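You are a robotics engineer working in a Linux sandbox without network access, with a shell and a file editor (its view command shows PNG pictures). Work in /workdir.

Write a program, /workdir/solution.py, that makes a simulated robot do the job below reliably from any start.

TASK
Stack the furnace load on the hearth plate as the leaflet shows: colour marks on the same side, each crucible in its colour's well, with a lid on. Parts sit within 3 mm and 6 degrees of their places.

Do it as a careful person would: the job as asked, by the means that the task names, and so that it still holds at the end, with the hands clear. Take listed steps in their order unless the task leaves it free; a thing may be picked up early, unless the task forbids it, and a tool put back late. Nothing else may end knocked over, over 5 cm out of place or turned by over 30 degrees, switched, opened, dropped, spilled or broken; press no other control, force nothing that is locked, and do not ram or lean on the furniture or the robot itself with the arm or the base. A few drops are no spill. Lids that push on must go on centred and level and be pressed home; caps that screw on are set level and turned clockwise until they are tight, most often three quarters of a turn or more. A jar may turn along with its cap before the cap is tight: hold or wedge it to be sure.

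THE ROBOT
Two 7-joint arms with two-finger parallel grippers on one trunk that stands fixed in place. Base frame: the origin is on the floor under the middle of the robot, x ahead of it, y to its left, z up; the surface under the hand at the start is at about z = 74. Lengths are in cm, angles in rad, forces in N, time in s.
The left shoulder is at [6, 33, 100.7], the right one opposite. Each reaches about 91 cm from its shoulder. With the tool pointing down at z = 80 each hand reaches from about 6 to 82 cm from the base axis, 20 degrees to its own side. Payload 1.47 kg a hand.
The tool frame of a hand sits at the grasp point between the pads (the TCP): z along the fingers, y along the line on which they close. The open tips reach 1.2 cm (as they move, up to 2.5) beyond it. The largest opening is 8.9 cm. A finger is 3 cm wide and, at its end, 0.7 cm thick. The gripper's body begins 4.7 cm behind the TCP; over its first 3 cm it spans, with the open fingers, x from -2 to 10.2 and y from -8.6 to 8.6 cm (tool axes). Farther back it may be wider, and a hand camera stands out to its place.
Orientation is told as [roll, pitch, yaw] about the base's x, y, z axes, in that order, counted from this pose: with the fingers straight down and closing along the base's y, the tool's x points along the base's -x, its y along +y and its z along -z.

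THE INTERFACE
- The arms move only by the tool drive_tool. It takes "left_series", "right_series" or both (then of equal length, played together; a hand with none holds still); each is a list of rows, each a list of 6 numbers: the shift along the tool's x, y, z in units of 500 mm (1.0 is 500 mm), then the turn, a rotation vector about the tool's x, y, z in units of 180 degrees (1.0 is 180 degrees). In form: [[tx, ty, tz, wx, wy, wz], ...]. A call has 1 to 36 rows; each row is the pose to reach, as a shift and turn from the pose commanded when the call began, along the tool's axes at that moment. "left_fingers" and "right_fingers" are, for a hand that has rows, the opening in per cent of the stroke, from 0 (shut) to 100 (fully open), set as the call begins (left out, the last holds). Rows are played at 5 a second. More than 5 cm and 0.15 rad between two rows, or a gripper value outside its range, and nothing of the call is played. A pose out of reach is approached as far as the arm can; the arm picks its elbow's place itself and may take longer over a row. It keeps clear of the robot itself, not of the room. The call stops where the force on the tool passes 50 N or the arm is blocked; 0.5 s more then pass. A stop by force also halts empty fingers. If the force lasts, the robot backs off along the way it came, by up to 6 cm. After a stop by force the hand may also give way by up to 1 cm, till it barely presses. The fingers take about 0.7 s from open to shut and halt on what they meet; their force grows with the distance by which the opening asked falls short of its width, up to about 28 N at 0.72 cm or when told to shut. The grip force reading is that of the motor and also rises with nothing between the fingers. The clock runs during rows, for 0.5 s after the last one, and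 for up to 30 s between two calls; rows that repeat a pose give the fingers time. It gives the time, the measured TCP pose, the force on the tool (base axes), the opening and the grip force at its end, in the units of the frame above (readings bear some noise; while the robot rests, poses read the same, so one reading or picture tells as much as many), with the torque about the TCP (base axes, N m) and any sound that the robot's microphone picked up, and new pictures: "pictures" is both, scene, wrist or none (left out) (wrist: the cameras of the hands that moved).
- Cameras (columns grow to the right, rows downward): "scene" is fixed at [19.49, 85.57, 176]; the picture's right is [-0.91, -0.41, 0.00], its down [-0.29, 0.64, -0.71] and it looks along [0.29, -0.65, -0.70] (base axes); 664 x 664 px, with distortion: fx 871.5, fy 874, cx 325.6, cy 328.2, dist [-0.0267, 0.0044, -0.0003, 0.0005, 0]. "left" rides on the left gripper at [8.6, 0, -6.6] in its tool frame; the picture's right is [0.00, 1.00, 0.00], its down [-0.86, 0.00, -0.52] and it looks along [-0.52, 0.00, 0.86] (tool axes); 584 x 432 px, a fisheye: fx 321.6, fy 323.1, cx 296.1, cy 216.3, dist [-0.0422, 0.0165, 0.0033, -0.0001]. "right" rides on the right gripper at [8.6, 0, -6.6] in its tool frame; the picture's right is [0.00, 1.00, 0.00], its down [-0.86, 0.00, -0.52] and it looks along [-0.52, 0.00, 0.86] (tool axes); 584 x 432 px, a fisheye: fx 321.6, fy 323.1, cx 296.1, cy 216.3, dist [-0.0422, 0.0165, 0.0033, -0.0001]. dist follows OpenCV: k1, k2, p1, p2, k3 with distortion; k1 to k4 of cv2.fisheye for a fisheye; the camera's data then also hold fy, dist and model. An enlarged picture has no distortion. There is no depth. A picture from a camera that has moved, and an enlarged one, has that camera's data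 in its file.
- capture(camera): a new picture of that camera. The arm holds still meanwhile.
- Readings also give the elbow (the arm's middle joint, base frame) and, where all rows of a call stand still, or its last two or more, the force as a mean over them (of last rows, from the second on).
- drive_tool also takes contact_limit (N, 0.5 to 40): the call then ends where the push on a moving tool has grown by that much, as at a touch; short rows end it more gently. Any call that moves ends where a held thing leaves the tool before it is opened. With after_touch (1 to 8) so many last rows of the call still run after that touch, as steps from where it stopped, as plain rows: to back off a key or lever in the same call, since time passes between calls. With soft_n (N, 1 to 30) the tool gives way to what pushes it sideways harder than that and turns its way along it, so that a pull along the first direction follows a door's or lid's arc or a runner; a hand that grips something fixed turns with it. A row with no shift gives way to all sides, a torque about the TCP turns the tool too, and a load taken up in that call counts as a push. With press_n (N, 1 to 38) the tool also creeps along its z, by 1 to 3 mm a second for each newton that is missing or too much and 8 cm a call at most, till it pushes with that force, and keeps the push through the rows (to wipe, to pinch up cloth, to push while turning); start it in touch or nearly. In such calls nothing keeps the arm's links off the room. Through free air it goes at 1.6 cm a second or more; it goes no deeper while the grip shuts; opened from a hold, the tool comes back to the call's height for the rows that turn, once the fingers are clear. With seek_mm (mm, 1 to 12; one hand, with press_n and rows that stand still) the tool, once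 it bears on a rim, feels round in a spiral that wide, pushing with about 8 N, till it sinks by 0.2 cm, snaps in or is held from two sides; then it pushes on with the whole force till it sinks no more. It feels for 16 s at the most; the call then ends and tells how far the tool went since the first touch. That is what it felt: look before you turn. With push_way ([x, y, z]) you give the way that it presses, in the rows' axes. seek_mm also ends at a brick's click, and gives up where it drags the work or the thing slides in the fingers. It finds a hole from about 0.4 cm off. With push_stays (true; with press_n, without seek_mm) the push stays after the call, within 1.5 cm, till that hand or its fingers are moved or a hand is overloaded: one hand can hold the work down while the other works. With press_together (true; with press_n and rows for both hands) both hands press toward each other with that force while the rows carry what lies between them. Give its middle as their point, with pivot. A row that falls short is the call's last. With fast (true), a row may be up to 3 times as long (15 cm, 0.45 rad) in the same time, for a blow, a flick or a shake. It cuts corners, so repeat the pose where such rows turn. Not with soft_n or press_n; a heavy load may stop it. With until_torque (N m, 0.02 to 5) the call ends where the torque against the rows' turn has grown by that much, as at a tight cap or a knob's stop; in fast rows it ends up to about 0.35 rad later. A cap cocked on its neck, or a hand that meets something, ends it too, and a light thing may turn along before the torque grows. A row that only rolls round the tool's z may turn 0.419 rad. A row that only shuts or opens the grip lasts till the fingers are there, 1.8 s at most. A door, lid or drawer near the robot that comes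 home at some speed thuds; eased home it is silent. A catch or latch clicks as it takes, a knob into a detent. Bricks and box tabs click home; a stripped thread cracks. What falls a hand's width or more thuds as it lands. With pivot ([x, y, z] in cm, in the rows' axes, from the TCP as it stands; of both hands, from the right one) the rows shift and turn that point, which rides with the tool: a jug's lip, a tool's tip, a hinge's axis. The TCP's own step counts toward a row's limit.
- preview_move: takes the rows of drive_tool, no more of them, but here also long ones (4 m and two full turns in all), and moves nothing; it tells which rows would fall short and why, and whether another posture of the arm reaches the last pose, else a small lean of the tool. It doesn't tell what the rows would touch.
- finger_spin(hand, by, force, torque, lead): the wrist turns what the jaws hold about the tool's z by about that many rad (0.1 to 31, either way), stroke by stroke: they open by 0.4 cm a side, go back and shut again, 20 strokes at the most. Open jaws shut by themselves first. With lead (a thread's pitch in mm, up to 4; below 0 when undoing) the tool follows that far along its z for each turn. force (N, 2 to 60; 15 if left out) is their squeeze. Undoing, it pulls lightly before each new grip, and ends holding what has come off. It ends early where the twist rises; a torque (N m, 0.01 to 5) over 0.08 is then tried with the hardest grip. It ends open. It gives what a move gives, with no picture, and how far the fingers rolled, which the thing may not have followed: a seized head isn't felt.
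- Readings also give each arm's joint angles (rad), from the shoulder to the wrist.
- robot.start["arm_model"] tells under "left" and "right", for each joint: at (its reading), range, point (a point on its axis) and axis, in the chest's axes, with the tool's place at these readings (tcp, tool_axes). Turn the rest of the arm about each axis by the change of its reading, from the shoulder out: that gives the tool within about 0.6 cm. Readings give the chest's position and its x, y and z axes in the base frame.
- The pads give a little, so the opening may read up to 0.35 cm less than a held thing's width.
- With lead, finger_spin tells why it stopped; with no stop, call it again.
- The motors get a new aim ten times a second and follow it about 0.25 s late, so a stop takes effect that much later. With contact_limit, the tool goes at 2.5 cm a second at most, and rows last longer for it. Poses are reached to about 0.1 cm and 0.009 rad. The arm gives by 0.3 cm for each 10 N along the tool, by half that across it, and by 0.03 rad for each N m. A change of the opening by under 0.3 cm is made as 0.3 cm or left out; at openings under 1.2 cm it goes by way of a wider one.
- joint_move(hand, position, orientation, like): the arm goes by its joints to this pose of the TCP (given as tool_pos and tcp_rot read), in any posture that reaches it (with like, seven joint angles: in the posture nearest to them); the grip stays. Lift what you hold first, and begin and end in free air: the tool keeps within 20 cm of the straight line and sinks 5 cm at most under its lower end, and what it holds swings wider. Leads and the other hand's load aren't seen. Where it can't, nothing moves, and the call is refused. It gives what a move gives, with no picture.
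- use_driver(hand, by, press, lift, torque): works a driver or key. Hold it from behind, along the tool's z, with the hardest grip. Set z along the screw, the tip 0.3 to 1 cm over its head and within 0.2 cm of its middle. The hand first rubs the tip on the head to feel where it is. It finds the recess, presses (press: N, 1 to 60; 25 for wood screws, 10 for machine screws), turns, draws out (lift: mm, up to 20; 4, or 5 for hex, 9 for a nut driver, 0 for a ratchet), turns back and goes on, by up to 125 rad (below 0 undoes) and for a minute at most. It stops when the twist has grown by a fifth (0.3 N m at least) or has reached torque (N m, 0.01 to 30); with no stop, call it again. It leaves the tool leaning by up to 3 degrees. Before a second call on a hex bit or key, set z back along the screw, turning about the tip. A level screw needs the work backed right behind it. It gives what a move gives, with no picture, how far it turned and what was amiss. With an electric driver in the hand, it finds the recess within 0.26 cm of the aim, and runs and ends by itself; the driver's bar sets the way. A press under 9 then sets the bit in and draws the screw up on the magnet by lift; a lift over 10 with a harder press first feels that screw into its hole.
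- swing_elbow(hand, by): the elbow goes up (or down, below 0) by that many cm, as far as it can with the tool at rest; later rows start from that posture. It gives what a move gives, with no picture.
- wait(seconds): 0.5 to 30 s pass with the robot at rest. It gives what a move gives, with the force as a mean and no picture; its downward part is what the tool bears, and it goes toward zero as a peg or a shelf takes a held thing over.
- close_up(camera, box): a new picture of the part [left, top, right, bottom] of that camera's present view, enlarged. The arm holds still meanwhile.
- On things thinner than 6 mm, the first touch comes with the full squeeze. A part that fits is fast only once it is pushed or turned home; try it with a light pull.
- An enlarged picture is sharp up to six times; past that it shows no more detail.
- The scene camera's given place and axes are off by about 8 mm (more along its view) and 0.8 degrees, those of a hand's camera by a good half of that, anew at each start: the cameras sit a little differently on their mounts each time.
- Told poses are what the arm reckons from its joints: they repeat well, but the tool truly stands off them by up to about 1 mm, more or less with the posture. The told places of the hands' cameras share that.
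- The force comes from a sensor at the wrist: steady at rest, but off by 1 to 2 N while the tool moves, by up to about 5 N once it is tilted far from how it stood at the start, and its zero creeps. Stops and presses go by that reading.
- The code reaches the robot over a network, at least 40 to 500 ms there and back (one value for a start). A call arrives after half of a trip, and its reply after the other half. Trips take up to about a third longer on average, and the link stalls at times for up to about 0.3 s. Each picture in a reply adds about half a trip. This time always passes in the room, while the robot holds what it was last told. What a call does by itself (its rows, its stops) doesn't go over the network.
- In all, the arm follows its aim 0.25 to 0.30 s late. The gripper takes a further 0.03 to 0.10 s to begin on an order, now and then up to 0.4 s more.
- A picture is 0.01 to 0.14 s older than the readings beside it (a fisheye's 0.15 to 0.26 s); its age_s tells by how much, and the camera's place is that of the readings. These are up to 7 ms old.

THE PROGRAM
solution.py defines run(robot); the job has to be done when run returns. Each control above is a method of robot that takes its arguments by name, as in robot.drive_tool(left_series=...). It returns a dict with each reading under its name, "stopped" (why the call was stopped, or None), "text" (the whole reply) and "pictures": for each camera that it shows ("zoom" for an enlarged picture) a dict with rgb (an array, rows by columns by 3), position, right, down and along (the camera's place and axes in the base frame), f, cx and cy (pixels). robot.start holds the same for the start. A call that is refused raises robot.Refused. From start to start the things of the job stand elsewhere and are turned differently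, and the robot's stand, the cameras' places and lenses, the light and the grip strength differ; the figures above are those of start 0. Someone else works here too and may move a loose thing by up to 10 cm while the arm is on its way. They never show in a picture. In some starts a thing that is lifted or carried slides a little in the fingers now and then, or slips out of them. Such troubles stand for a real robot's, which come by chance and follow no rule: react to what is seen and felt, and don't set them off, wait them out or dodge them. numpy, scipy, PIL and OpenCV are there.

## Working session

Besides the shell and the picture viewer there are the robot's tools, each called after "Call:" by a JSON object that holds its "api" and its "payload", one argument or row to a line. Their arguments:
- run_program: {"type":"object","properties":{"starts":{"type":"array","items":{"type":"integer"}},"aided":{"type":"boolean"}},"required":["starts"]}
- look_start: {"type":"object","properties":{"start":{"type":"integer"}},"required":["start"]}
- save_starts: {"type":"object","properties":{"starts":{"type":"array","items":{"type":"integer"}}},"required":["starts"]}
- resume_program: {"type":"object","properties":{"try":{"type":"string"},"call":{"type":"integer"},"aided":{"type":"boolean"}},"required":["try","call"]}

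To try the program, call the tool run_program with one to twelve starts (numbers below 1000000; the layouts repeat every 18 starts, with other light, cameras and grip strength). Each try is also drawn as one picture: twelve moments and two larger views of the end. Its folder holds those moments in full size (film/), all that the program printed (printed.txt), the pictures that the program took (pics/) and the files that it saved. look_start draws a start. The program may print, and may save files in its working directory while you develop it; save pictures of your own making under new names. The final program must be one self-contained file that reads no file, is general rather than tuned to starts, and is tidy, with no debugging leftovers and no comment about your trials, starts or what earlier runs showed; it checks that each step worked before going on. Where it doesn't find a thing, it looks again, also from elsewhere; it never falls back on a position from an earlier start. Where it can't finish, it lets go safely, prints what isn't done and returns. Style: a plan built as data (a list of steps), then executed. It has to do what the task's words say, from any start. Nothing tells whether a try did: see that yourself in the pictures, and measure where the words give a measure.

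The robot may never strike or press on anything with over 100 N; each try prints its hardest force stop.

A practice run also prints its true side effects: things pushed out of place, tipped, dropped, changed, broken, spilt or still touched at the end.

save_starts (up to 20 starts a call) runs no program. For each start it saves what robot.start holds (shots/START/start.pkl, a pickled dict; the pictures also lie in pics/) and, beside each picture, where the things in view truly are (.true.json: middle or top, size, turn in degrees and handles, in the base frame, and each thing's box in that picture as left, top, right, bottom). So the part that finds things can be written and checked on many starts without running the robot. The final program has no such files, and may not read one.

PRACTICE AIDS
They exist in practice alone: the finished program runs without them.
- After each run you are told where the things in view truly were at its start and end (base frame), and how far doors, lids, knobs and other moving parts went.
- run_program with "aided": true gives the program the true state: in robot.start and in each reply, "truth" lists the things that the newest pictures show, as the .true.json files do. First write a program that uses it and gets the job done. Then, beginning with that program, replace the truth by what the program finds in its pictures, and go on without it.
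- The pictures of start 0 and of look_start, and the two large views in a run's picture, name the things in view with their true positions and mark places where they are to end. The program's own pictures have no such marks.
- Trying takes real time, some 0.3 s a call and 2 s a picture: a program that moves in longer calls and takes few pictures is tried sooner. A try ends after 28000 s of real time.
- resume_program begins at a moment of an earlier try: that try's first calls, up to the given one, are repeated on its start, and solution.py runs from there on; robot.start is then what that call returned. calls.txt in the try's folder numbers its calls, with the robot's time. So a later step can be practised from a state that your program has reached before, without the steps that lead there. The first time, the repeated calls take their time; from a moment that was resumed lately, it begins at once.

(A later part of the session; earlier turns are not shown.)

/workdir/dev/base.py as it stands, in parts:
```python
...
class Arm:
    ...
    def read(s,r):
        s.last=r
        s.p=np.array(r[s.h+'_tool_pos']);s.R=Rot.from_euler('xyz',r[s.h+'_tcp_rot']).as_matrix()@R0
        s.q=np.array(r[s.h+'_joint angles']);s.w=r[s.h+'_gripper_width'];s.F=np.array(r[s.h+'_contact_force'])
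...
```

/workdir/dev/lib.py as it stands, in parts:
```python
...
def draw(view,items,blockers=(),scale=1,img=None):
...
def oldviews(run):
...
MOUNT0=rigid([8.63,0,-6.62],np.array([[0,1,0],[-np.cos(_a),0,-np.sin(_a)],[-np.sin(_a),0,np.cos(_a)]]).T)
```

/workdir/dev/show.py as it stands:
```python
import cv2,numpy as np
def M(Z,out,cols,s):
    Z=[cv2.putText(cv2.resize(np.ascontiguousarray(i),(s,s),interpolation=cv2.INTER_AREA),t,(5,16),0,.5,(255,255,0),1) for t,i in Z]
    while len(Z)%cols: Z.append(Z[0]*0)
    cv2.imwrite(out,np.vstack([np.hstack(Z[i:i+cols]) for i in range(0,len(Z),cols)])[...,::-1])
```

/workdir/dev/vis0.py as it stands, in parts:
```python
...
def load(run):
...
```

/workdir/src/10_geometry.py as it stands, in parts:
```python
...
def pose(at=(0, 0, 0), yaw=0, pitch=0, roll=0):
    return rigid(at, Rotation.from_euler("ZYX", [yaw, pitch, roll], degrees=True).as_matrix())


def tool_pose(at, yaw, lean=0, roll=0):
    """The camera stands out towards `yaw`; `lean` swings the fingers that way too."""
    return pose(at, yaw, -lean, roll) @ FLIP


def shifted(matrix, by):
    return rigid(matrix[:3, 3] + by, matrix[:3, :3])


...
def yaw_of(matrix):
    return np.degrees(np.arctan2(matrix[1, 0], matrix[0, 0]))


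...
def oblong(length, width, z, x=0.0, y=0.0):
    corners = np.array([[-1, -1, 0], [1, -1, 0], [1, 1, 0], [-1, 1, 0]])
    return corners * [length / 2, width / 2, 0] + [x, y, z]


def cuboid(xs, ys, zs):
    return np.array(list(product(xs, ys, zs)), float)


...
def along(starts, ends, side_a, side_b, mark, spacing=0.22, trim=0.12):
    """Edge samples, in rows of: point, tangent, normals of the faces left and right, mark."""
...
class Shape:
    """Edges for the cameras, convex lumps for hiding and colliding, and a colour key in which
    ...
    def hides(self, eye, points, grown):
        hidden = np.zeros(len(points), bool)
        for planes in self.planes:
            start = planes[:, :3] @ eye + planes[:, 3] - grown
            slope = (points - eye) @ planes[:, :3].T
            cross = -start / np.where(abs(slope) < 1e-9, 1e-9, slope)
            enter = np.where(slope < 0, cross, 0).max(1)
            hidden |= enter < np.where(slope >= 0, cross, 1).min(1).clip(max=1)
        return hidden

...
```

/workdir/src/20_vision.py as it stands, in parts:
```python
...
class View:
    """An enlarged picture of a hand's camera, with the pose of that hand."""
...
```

View /workdir/v/m.png

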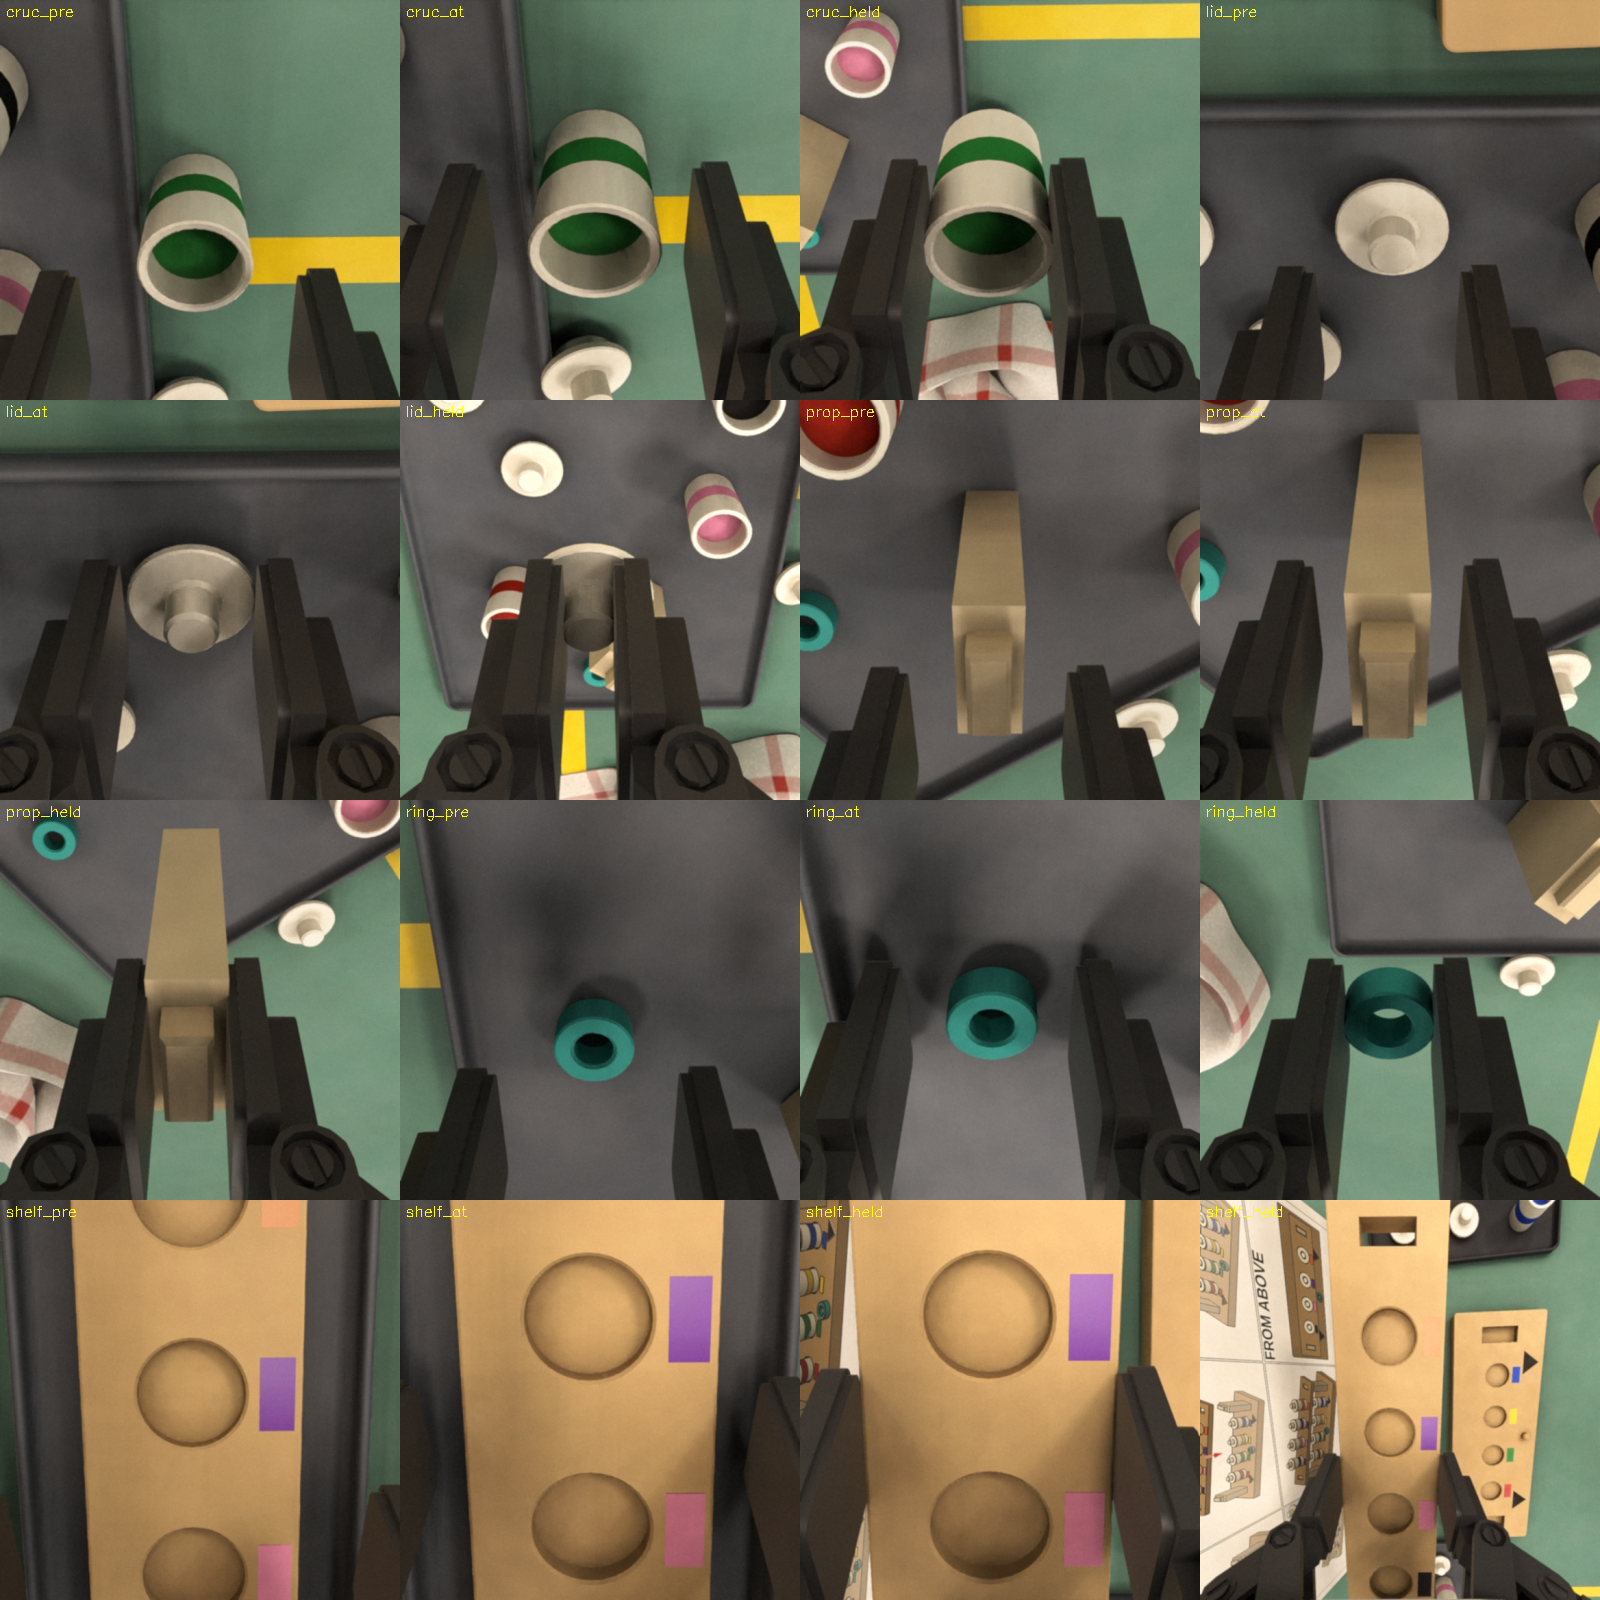

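View /workdir/v/m2.png

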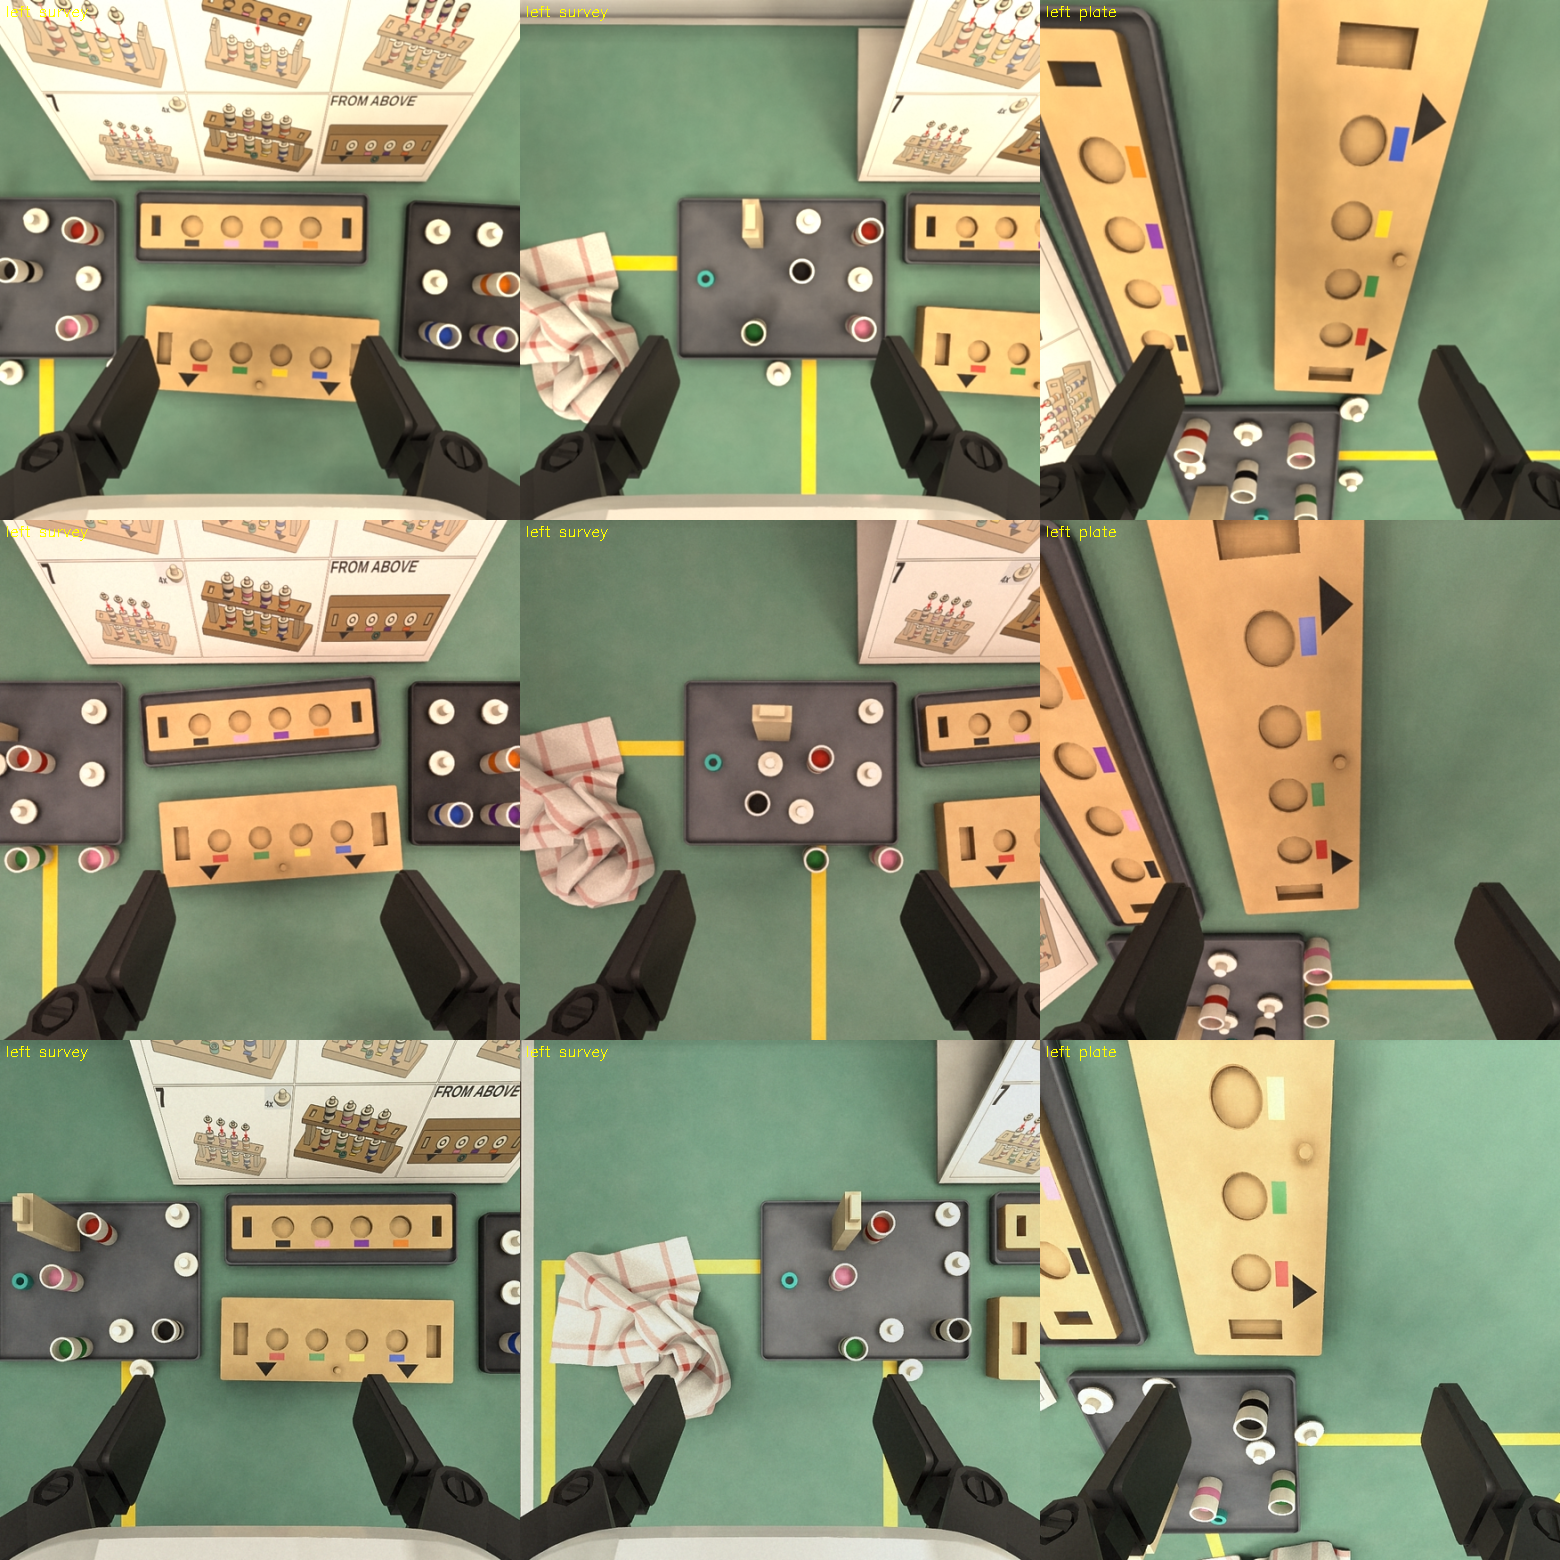

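```bash
cd /workdir/dev; cat > t3.py <<'E'
from lib import *
import json,copy
V=oldviews('007_start2')
th=json.load(open('../shots/2/pics/000_scene.true.json'))['things']
for t in th: print(t['name'],t['centre'],t['yaw'],t['foot_top_z'])
ms=[]
for t,z,T,w in V:
    if t.endswith('_pre') or t.endswith('_at'):
        v=View(z,T,MOUNT0,w)
        sh=copy.copy(v.hand); sh.hides=lambda e,p,g:np.zeros(len(p),bool)
        f=fit(v,sh,T,[.5,.5,.5,.7,.7,.7],reach=.5,axes=T)
        D=inv(T)@f.pose; m=inv(D)@MOUNT0
        print(t,w,m[:3,3],np.degrees(Rotation.from_matrix(D[:3,:3].T).as_rotvec()),f.support)
        ms.append(m)
m=ms[1]
Z=[]
for t,z,T,w in V:
    if 'side' in t: continue
    k,s=t.split('_')
    sh,p={'cruc':(CRUCIBLE,pose([53.4,26.4,74.2])),'lid':(LID,pose([65,22.9,74.6])),'prop':(PROP,pose([63.4,35,74.6],144+90)),'ring':(RING,pose([65,41.9,74.6])),'shelf':(SHELF,pose([71.5,2,75.7],-90))}[k]
    v=View(z,T,m,w)
    if s=='held': p=T@inh
    f=fit(v,sh,p,[1,1,1,.01,.01,5] if k!='shelf' else [1,1,1,3,3,5],[(v.hand,T)],reach=.4)
    if s=='at': inh=inv(T)@f.pose
    print(t,f.pose[:3,3],(inv(T)@f.pose)[:3,3],round(yaw_of(f.pose),1),round(f.support,2),f.count)
    Z.append((t,draw(v,[(sh,f.pose)],[(v.hand,T)])))
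M(Z,'../v/m.png',4,450)
E
python t3.py
```

```text
hearth plate [59.3, 3.8, 75.5] -88.0 [74.2, 76.8]
kiln shelf [71.5, 2.0, 75.1] -90.0 [74.6, 75.7]
kiln prop [63.4, 35.0, 78.4] -126.0 [74.6, 82.3]
kiln prop [70.8, -31.3, 78.4] -85.0 [74.6, 82.3]
firing ring [65.0, 41.9, 75.0] -90.0 [74.6, 75.5]
red powder crucible [69.6, 35.1, 76.4] -4.0 [74.6, 78.2]
crucible lid [53.8, 34.9, 75.3] -108.0 [74.0, 76.7]
green powder crucible [53.4, 26.4, 76.0] 123.0 [74.2, 77.8]
crucible lid [65.0, 22.9, 75.5] -90.0 [74.6, 76.5]
yellow powder crucible [65.1, -31.8, 76.4] -85.0 [74.6, 78.2]
crucible lid [68.1, 27.4, 75.5] -88.0 [74.6, 76.5]
blue powder crucible [57.8, -19.6, 76.4] -85.0 [74.6, 78.2]
crucible lid [71.2, 22.9, 75.5] -90.0 [74.6, 76.5]
black powder crucible [58.8, 22.9, 76.4] -90.0 [74.6, 78.2]
crucible lid [58.9, -32.4, 75.5] -85.0 [74.6, 76.5]
pink powder crucible [59.3, 29.3, 76.4] 149.0 [74.6, 78.2]
cruc_pre 4.32 [ 8.802  0.268 -7.106] [-0.163  0.422  0.339] 1.0
cruc_at 4.32 [ 8.815  0.279 -7.111] [-0.145  0.406  0.409] 1.0
lid_pre 2.88 [ 7.956  0.294 -5.834] [ 1.079 -0.109  0.821] 0.6666666666666666
lid_at 2.88 [ 8.832  0.269 -7.076] [-0.151  0.21   0.312] 0.9907407407407407
prop_pre 3.17 [ 8.835  0.241 -7.105] [-0.321  0.29   0.292] 0.9875
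prop_at 3.17 [ 8.842  0.279 -7.189] [-0.135  0.511  0.371] 0.9907407407407407
ring_pre 3.65 [ 8.867  0.257 -7.159] [-0.286  0.331  0.353] 1.0
ring_at 3.65 [ 8.301  0.31  -6.305] [ 0.796 -0.097  0.79 ] 0.6981132075471698
shelf_pre 7.01 [ 9.064  0.197 -7.295] [-0.019 -0.02   0.188] 0.9722222222222222
shelf_at 6.94 [ 9.347 -0.378 -8.351] [ 2.271  0.571 -3.572] 0.7831325301204819
cruc_pre [53.4 26.4 74.2] [0.03  0.005 7.6  ] 0.0 0.0 0
cruc_at [53.4 26.4 74.2] [-0.04   0.031  4.69 ] 0.0 0.0 0
cruc_held [53.34 26.46 87.3 ] [-0.04   0.031  4.69 ] 0.0 0.0 0
lid_pre [65.  22.9 74.6] [-0.06  -0.106  6.45 ] 0.0 0.0 0
lid_at [65.  22.9 74.6] [-0.05  -0.084  3.55 ] 0.0 0.0 0
lid_held [65.06 22.97 88.47] [-0.05  -0.084  3.55 ] 0.0 0.0 0
prop_pre [63.4 35.  74.6] [ 0.073 -0.113 10.62 ] -126.0 0.0 0
prop_at [63.4 35.  74.6] [ 0.063 -0.101  7.57 ] -126.0 0.0 0
prop_held [63.406 34.945 84.38 ] [ 0.063 -0.101  7.57 ] -126.1 0.0 0
ring_pre [65.  41.9 74.6] [0.127 0.021 5.69 ] 0.0 0.0 0
ring_at [65.  41.9 74.6] [0.115 0.045 2.63 ] 0.0 0.0 0
ring_held [65.01 41.86 89.34] [0.115 0.045 2.63 ] -0.1 0.0 0
shelf_pre [71.5  2.  75.7] [-0.855 -0.073  4.255] -90.0 0.0 0
shelf_at [71.5  2.  75.7] [0.123 0.012 1.661] -90.0 0.0 0
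shelf_held [71.416  1.992 90.389] [0.123 0.012 1.661] -89.9 0.0 0
shelf_held [71.416  1.992 90.389] [0.123 0.012 1.661] -89.9 0.0 0
```

View /workdir/v/m.png

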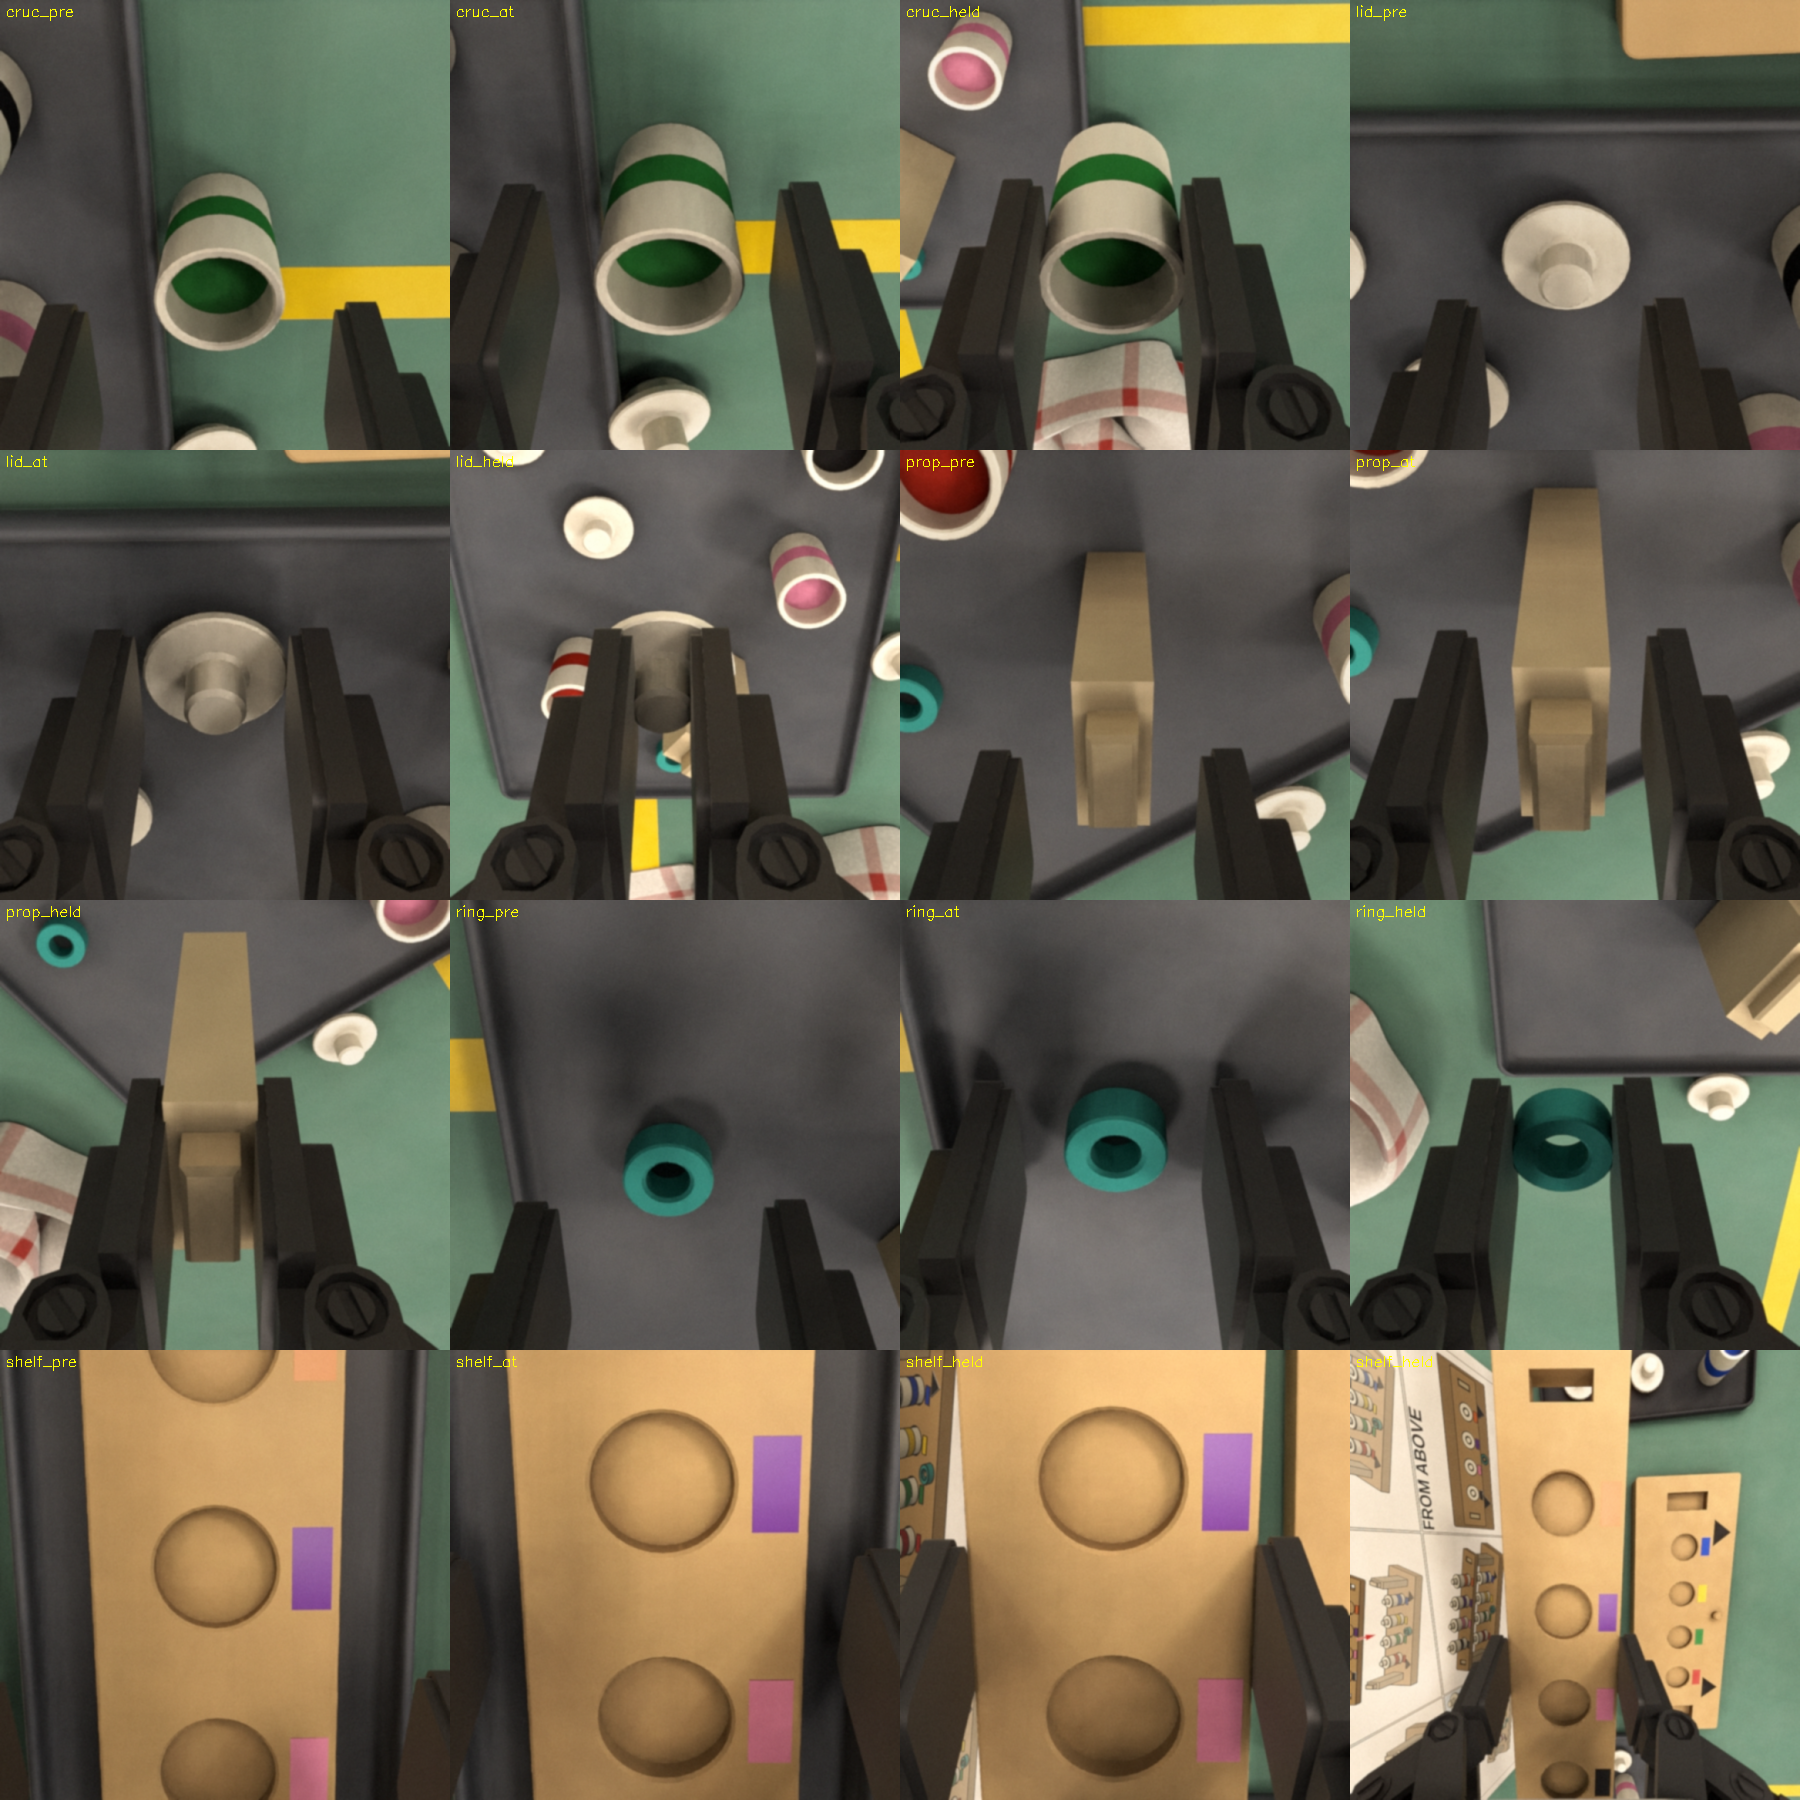

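```bash
cd /workdir/dev; python - <<'E'
p='/workdir/src/10_geometry.py';s=open(p).read()
s=s.replace("hidden |= enter < np.where(slope >= 0, cross, 1).min(1).clip(max=1)","hidden |= (0 < enter) & (enter < np.where(slope >= 0, cross, 1).min(1).clip(max=1))")
open(p,'w').write(s)
E
sed -i 's/^for t in th: print.*$//; s/sh=copy.copy(v.hand); sh.hides=.*/sh=v.hand/' t3.py; python t3.py
```

```text
cruc_pre 4.32 [ 8.802  0.268 -7.106] [-0.163  0.422  0.339] 1.0
cruc_at 4.32 [ 8.815  0.279 -7.111] [-0.145  0.406  0.409] 1.0
lid_pre 2.88 [ 7.956  0.294 -5.834] [ 1.079 -0.109  0.821] 0.6666666666666666
lid_at 2.88 [ 8.83  0.27 -7.08] [-0.145  0.23   0.32 ] 0.9907407407407407
prop_pre 3.17 [ 8.835  0.241 -7.105] [-0.321  0.29   0.292] 0.9875
prop_at 3.17 [ 8.842  0.279 -7.189] [-0.135  0.511  0.371] 0.9907407407407407
ring_pre 3.65 [ 8.867  0.257 -7.159] [-0.286  0.331  0.353] 1.0
ring_at 3.65 [ 8.301  0.31  -6.305] [ 0.796 -0.097  0.79 ] 0.6981132075471698
shelf_pre 7.01 [ 9.064  0.197 -7.295] [-0.019 -0.02   0.188] 0.9722222222222222
shelf_at 6.94 [ 9.361 -0.39  -8.328] [ 2.266  0.454 -3.626] 0.7590361445783133
cruc_pre [53.279 26.343 74.222] [0.087 0.126 7.578] 0.2 0.9 124
cruc_at [53.298 26.346 74.237] [0.015 0.133 4.653] -0.0 0.96 124
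cruc_held [53.37  26.398 87.324] [0.022 0.    4.666] 0.2 0.95 105
lid_pre [64.855 22.996 74.388] [-0.156  0.039  6.662] 0.3 0.84 82
lid_at [64.888 23.124 74.406] [-0.274  0.027  3.744] 0.3 0.8 82
lid_held [64.991 23.272 88.144] [-0.352 -0.017  3.876] 0.3 0.82 38
prop_pre [63.361 34.909 74.654] [ 0.094 -0.017 10.566] -126.4 0.91 149
prop_at [63.309 34.948 74.594] [ 0.019 -0.006  7.576] -126.2 0.85 145
prop_held [63.326 34.891 84.029] [ 0.029 -0.011  7.921] -125.9 0.85 113
ring_pre [64.934 41.823 74.624] [0.061 0.098 5.665] 0.3 0.95 83
ring_at [64.947 41.881 74.565] [0.062 0.065 2.665] -0.3 1.0 84
ring_held [64.91  41.907 89.255] [ 0.015 -0.002  2.715] -0.4 0.93 67
shelf_pre [71.39   1.953 75.509] [-0.876  0.036  4.451] -89.9 0.77 166
shelf_at [71.51   2.026 75.593] [0.062 0.003 1.752] -90.2 0.87 158
shelf_held [71.442  1.966 90.309] [ 0.119 -0.013  1.745] -90.4 0.88 144
shelf_held [71.429  1.928 90.405] [ 0.188 -0.     1.667] -90.3 0.79 291
```

View /workdir/v/m.png

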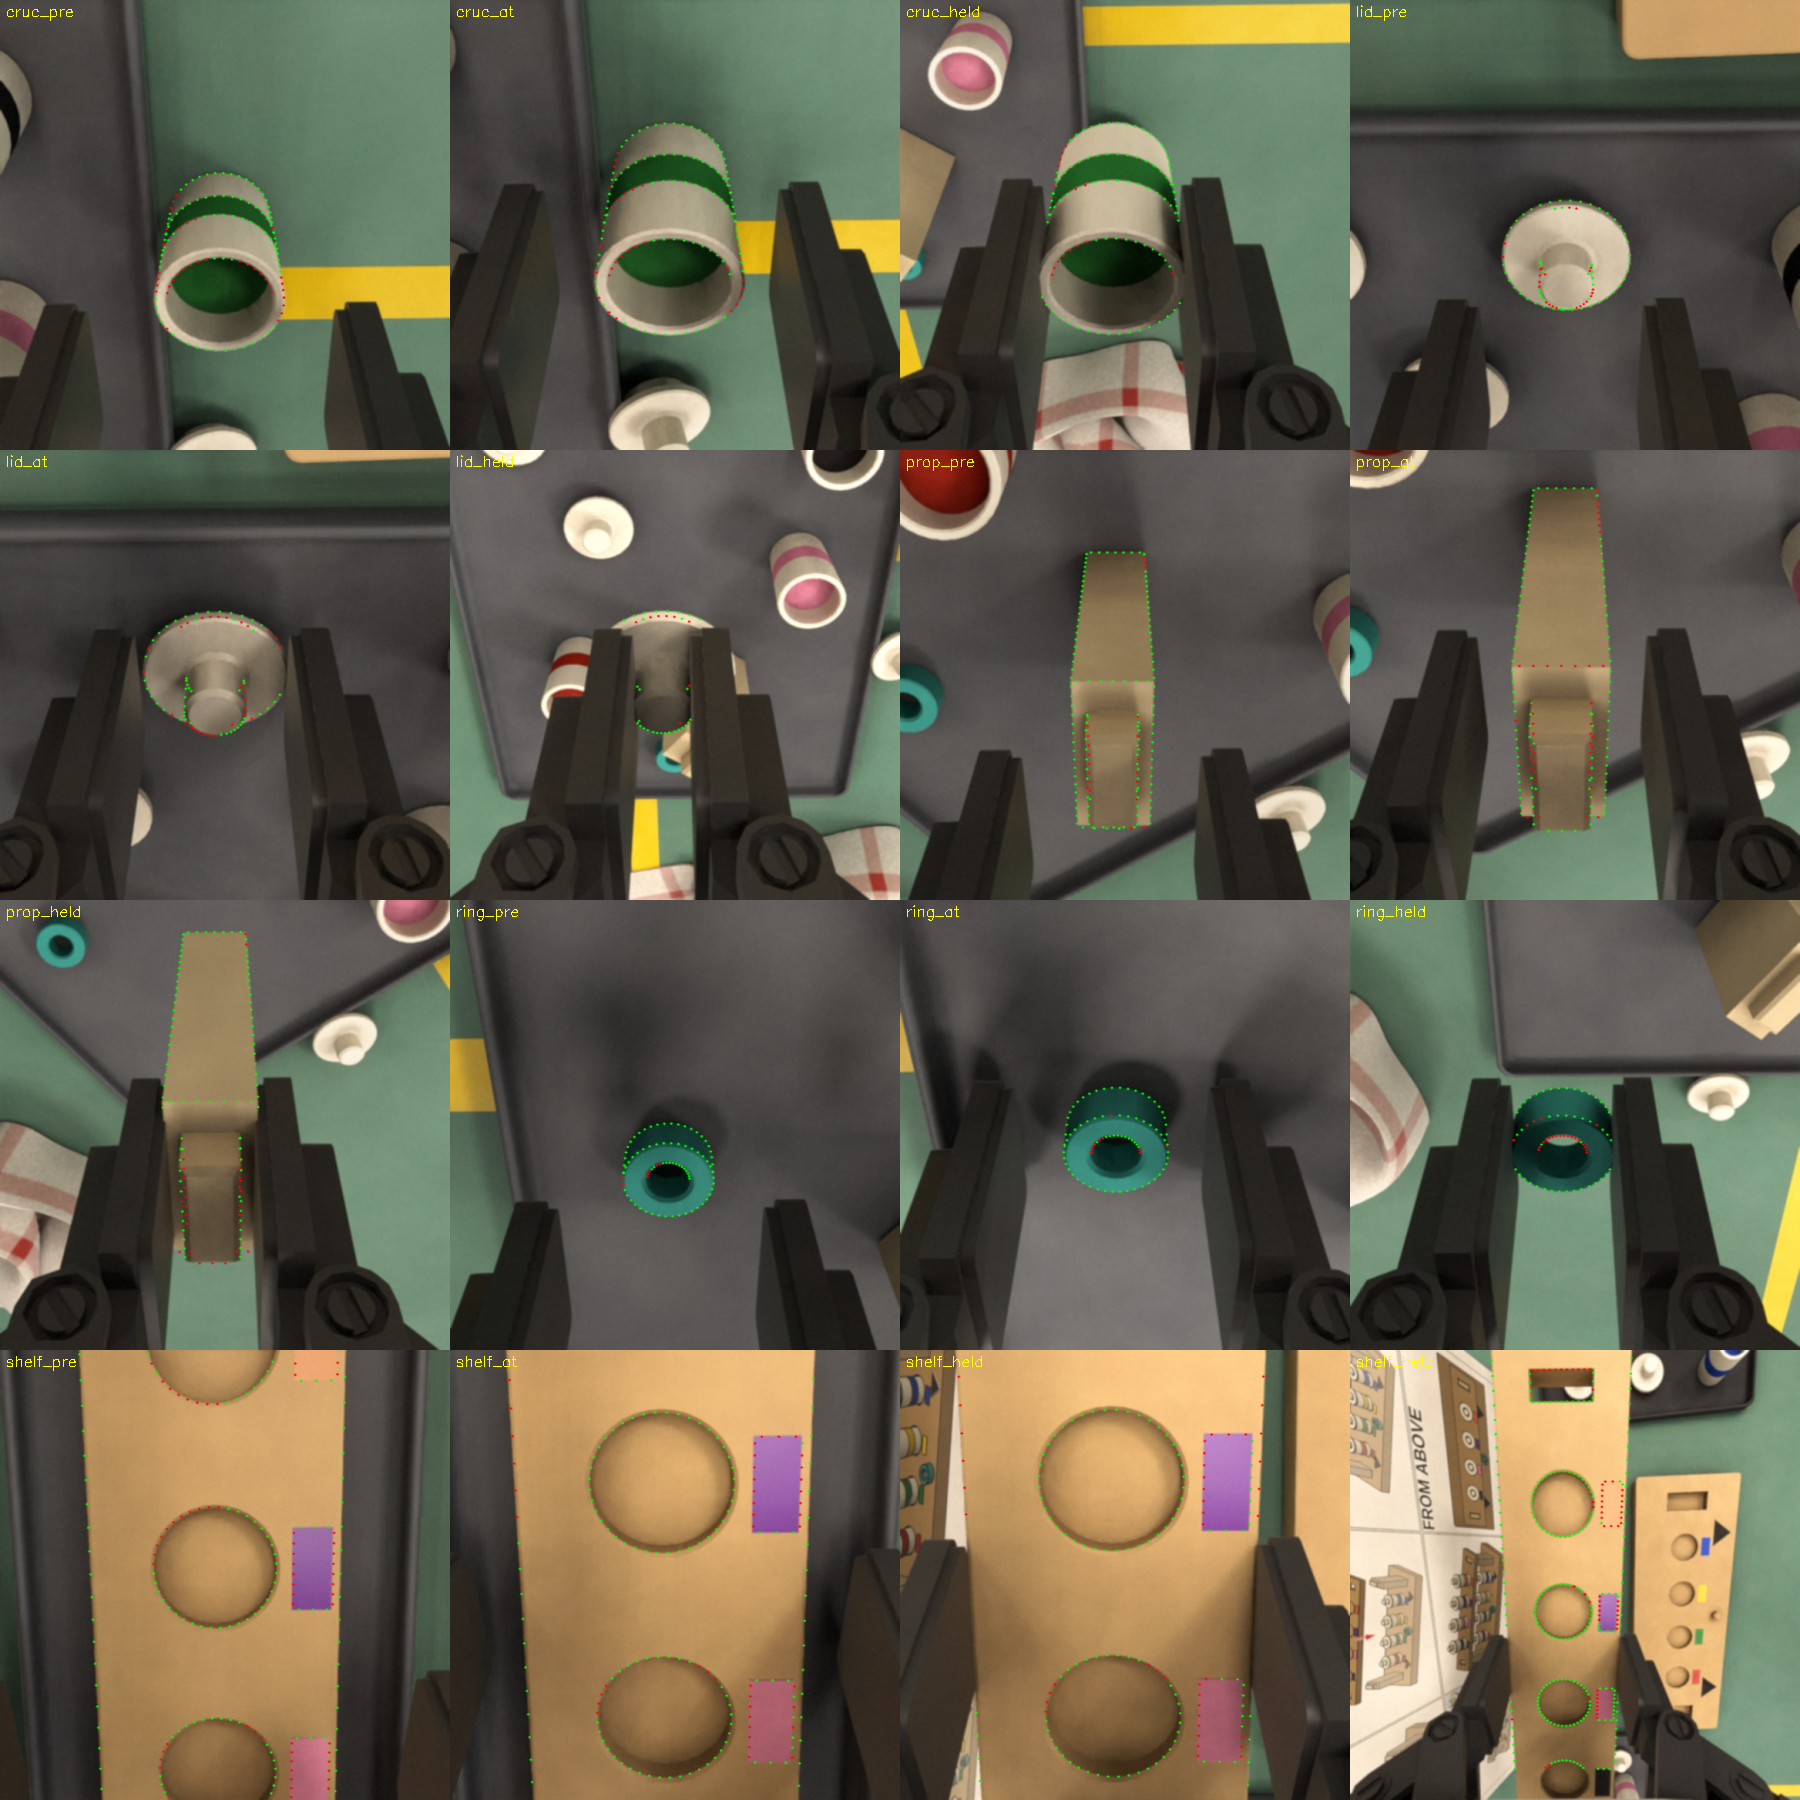

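```bash
cd /workdir/dev; cat > t4.py <<'E'
from lib import *
import json
from scipy.optimize import least_squares
def mount(s):
    best=None
    for t,z,T,w in oldviews(f'008_start{s}')[:3]:
        v=View(z,T,MOUNT0,w)
        for d in(-.5,0,.5):
            f=fit(v,v.hand,shifted(T,d*v.camera[:3,2]),[.5,.5,.5,.7,.7,.7],reach=.6,axes=T)
            if best is None or f.support>best[0]: best=(f.support,inv(f.pose)@T@MOUNT0)
    return best
if __name__=='__main__':
  def leaf(w,h=29.7):
    rim=oblong(w,h,0,0,h/2)
    return Shape([along(rim,np.roll(rim,-1,0),[UP]*4,[(0,-1,0),(1,0,0),(0,1,0),(-1,0,0)],1,trim=.5)],[cuboid((-w/2,w/2),(0,h),(-.3,0))],whiteness)
  for s in(0,3,7,13,16):
    sup,m=mount(s)
    th=json.load(open(f'../shots/{s}/pics/000_scene.true.json'))['things'];sx,sy=th[1]['centre'][:2]
    t,z,T,w=oldviews(f'008_start{s}')[3];v=View(z,T,m,w)
    best=None
    for dx in(4,5,6,7,8):
     for dy in(-4,-2,0,2,4):
      for r in(55,65,75):
        f=fit(v,leaf(42),pose([sx+dx,sy+dy,74.4],-90,0,r),[3,3,3,10,5,5],reach=1.5)
        if best is None or f.support*f.count>best.support*best.count:best=f
    print(s,round(sup,2),(sx,sy),best.pose[:3,3],Rotation.from_matrix(best.pose[:3,:3]).as_euler('ZYX',degrees=True),best.support,best.count)
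  def margin(sh,T):
    z=T[:3,2];d=sh-(T[:3,3]-24.7*z);a=d@z;return 64.87-np.hypot(a,norm(d-a*z)-7.6)
  for s in range(18):
    th=json.load(open(f'../shots/{s}/pics/000_scene.true.json'))['things'];p,sh=th[:2]
    S=pose([*sh['centre'][:2],75.7],sh['yaw']);opts=[]
    for side in(1,-1):
      for lean in(0,10,20,30,40):
        for roll in(0,2,4,6):
          for off in(0,1,2,3):
            y=0 if np.cos(np.radians(sh['yaw']+90*side))>0 else 180
            T=S@pose(yaw=y)@tool_pose([-off,0,-.8+1.4*np.sin(np.radians(lean))],0,lean,side*roll)@pose([0,0,-2.2])
            if margin(np.array([6,33*side,100.7]),T)>.4:opts.append((lean/10+roll/1.5+off/1.2,side,lean,roll,off))
    print(s,p['centre'],p['yaw'],sh['centre'],sh['yaw'],min(opts) if opts else None,[o for o in sorted(opts) if o[3]==0][:1],pickle.load(open(f'../shots/{s}/start.pkl','rb'))['chest position'])
E
python t4.py
```

```text
0 1.0 (71.3, -2.2) [77.412 -3.004 74.978] [-89.937  -0.182  60.451] 1.0 122
3 1.0 (71.5, -3.0) [77.92  -3.48  74.204] [-90.028  -0.235  60.955] 0.9922480620155039 129
7 0.99 (75.1, -2.2) [82.302 -1.847 74.643] [-89.596   0.24   59.566] 1.0 119
13 1.0 (76.5, -13.0) [ 82.447 -14.215  74.291] [-88.638   1.799  64.907] 0.9900990099009901 101
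16 1.0 (69.3, -3.6) [75.226 -1.207 71.179] [-95.117  -2.78   60.546] 0.8723404255319149 141
0 [55.9, -3.4, 75.5] -93.0 [71.3, -2.2, 75.1] -91.0 (0.8333333333333334, -1, 0, 0, 1) [(0.8333333333333334, -1, 0, 0, 1)] [0.0, 0.0, 100.7]
1 [56.5, -7.3, 75.5] -95.0 [69.3, -6.9, 75.1] -89.0 (0.0, -1, 0, 0, 0) [(0.0, -1, 0, 0, 0)] [-0.01, -0.01, 100.7]
2 [59.3, 3.8, 75.5] -88.0 [71.5, 2.0, 75.1] -90.0 (0.8333333333333334, 1, 0, 0, 1) [(0.8333333333333334, 1, 0, 0, 1)] [0.01, 0.01, 100.71]
3 [56.5, -2.0, 75.5] 71.0 [71.5, -3.0, 75.1] -90.0 (0.0, -1, 0, 0, 0) [(0.0, -1, 0, 0, 0)] [0.0, 0.0, 100.69]
4 [59.3, -4.4, 75.5] -89.0 [71.5, -3.0, 75.1] -90.0 (0.0, -1, 0, 0, 0) [(0.0, -1, 0, 0, 0)] [-0.01, -0.01, 100.7]
5 [57.4, 6.5, 75.5] -94.0 [70.1, 7.2, 75.1] -90.0 (0.0, 1, 0, 0, 0) [(0.0, 1, 0, 0, 0)] [-0.01, -0.01, 100.7]
6 [57.9, 0.7, 75.5] -84.0 [71.5, 2.0, 75.1] -90.0 (0.8333333333333334, 1, 0, 0, 1) [(0.8333333333333334, 1, 0, 0, 1)] [0.01, 0.02, 100.7]
7 [61.2, -4.6, 75.5] -86.0 [75.1, -2.2, 75.1] -85.0 (3.0, 1, 30, 0, 0) [(3.0, 1, 30, 0, 0)] [0.01, 0.0, 100.71]
8 [55.8, -9.4, 75.5] -84.0 [69.7, -8.7, 75.1] -86.0 (0.0, -1, 0, 0, 0) [(0.0, -1, 0, 0, 0)] [0.01, 0.0, 100.71]
9 [58.1, -13.4, 75.5] -98.0 [71.5, -13.0, 75.1] -90.0 (0.0, -1, 0, 0, 0) [(0.0, -1, 0, 0, 0)] [0.01, 0.0, 100.7]
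10 [59.8, -1.8, 75.5] 92.0 [71.5, -3.0, 75.1] -90.0 (0.0, -1, 0, 0, 0) [(0.0, -1, 0, 0, 0)] [-0.0, -0.01, 100.7]
11 [63.5, -8.3, 75.5] -88.0 [76.5, -8.0, 75.1] -90.0 (2.8333333333333335, -1, 20, 0, 1) [(2.8333333333333335, -1, 20, 0, 1)] [0.0, -0.01, 100.7]
12 [63.8, -1.8, 75.5] -88.0 [76.5, -3.0, 75.1] -90.0 (4.0, -1, 40, 0, 0) [(4.0, -1, 40, 0, 0)] [0.01, -0.01, 100.72]
13 [62.6, -12.2, 75.5] -91.0 [76.5, -13.0, 75.1] -90.0 (1.8333333333333335, -1, 10, 0, 1) [(1.8333333333333335, -1, 10, 0, 1)] [-0.01, -0.01, 100.69]
14 [57.8, 5.9, 75.5] -98.0 [71.5, 7.0, 75.1] -90.0 (0.0, 1, 0, 0, 0) [(0.0, 1, 0, 0, 0)] [-0.02, -0.0, 100.69]
15 [56.2, -7.2, 75.5] -85.0 [71.5, -8.0, 75.1] -90.0 (0.0, -1, 0, 0, 0) [(0.0, -1, 0, 0, 0)] [-0.01, 0.0, 100.7]
16 [56.7, -4.6, 75.5] -89.0 [69.3, -3.6, 75.1] -94.0 (0.0, -1, 0, 0, 0) [(0.0, -1, 0, 0, 0)] [0.0, 0.0, 100.69]
17 [62.8, 2.1, 75.5] -83.0 [76.5, 2.0, 75.1] -90.0 (4.0, 1, 40, 0, 0) [(4.0, 1, 40, 0, 0)] [-0.01, -0.0, 100.67]
```

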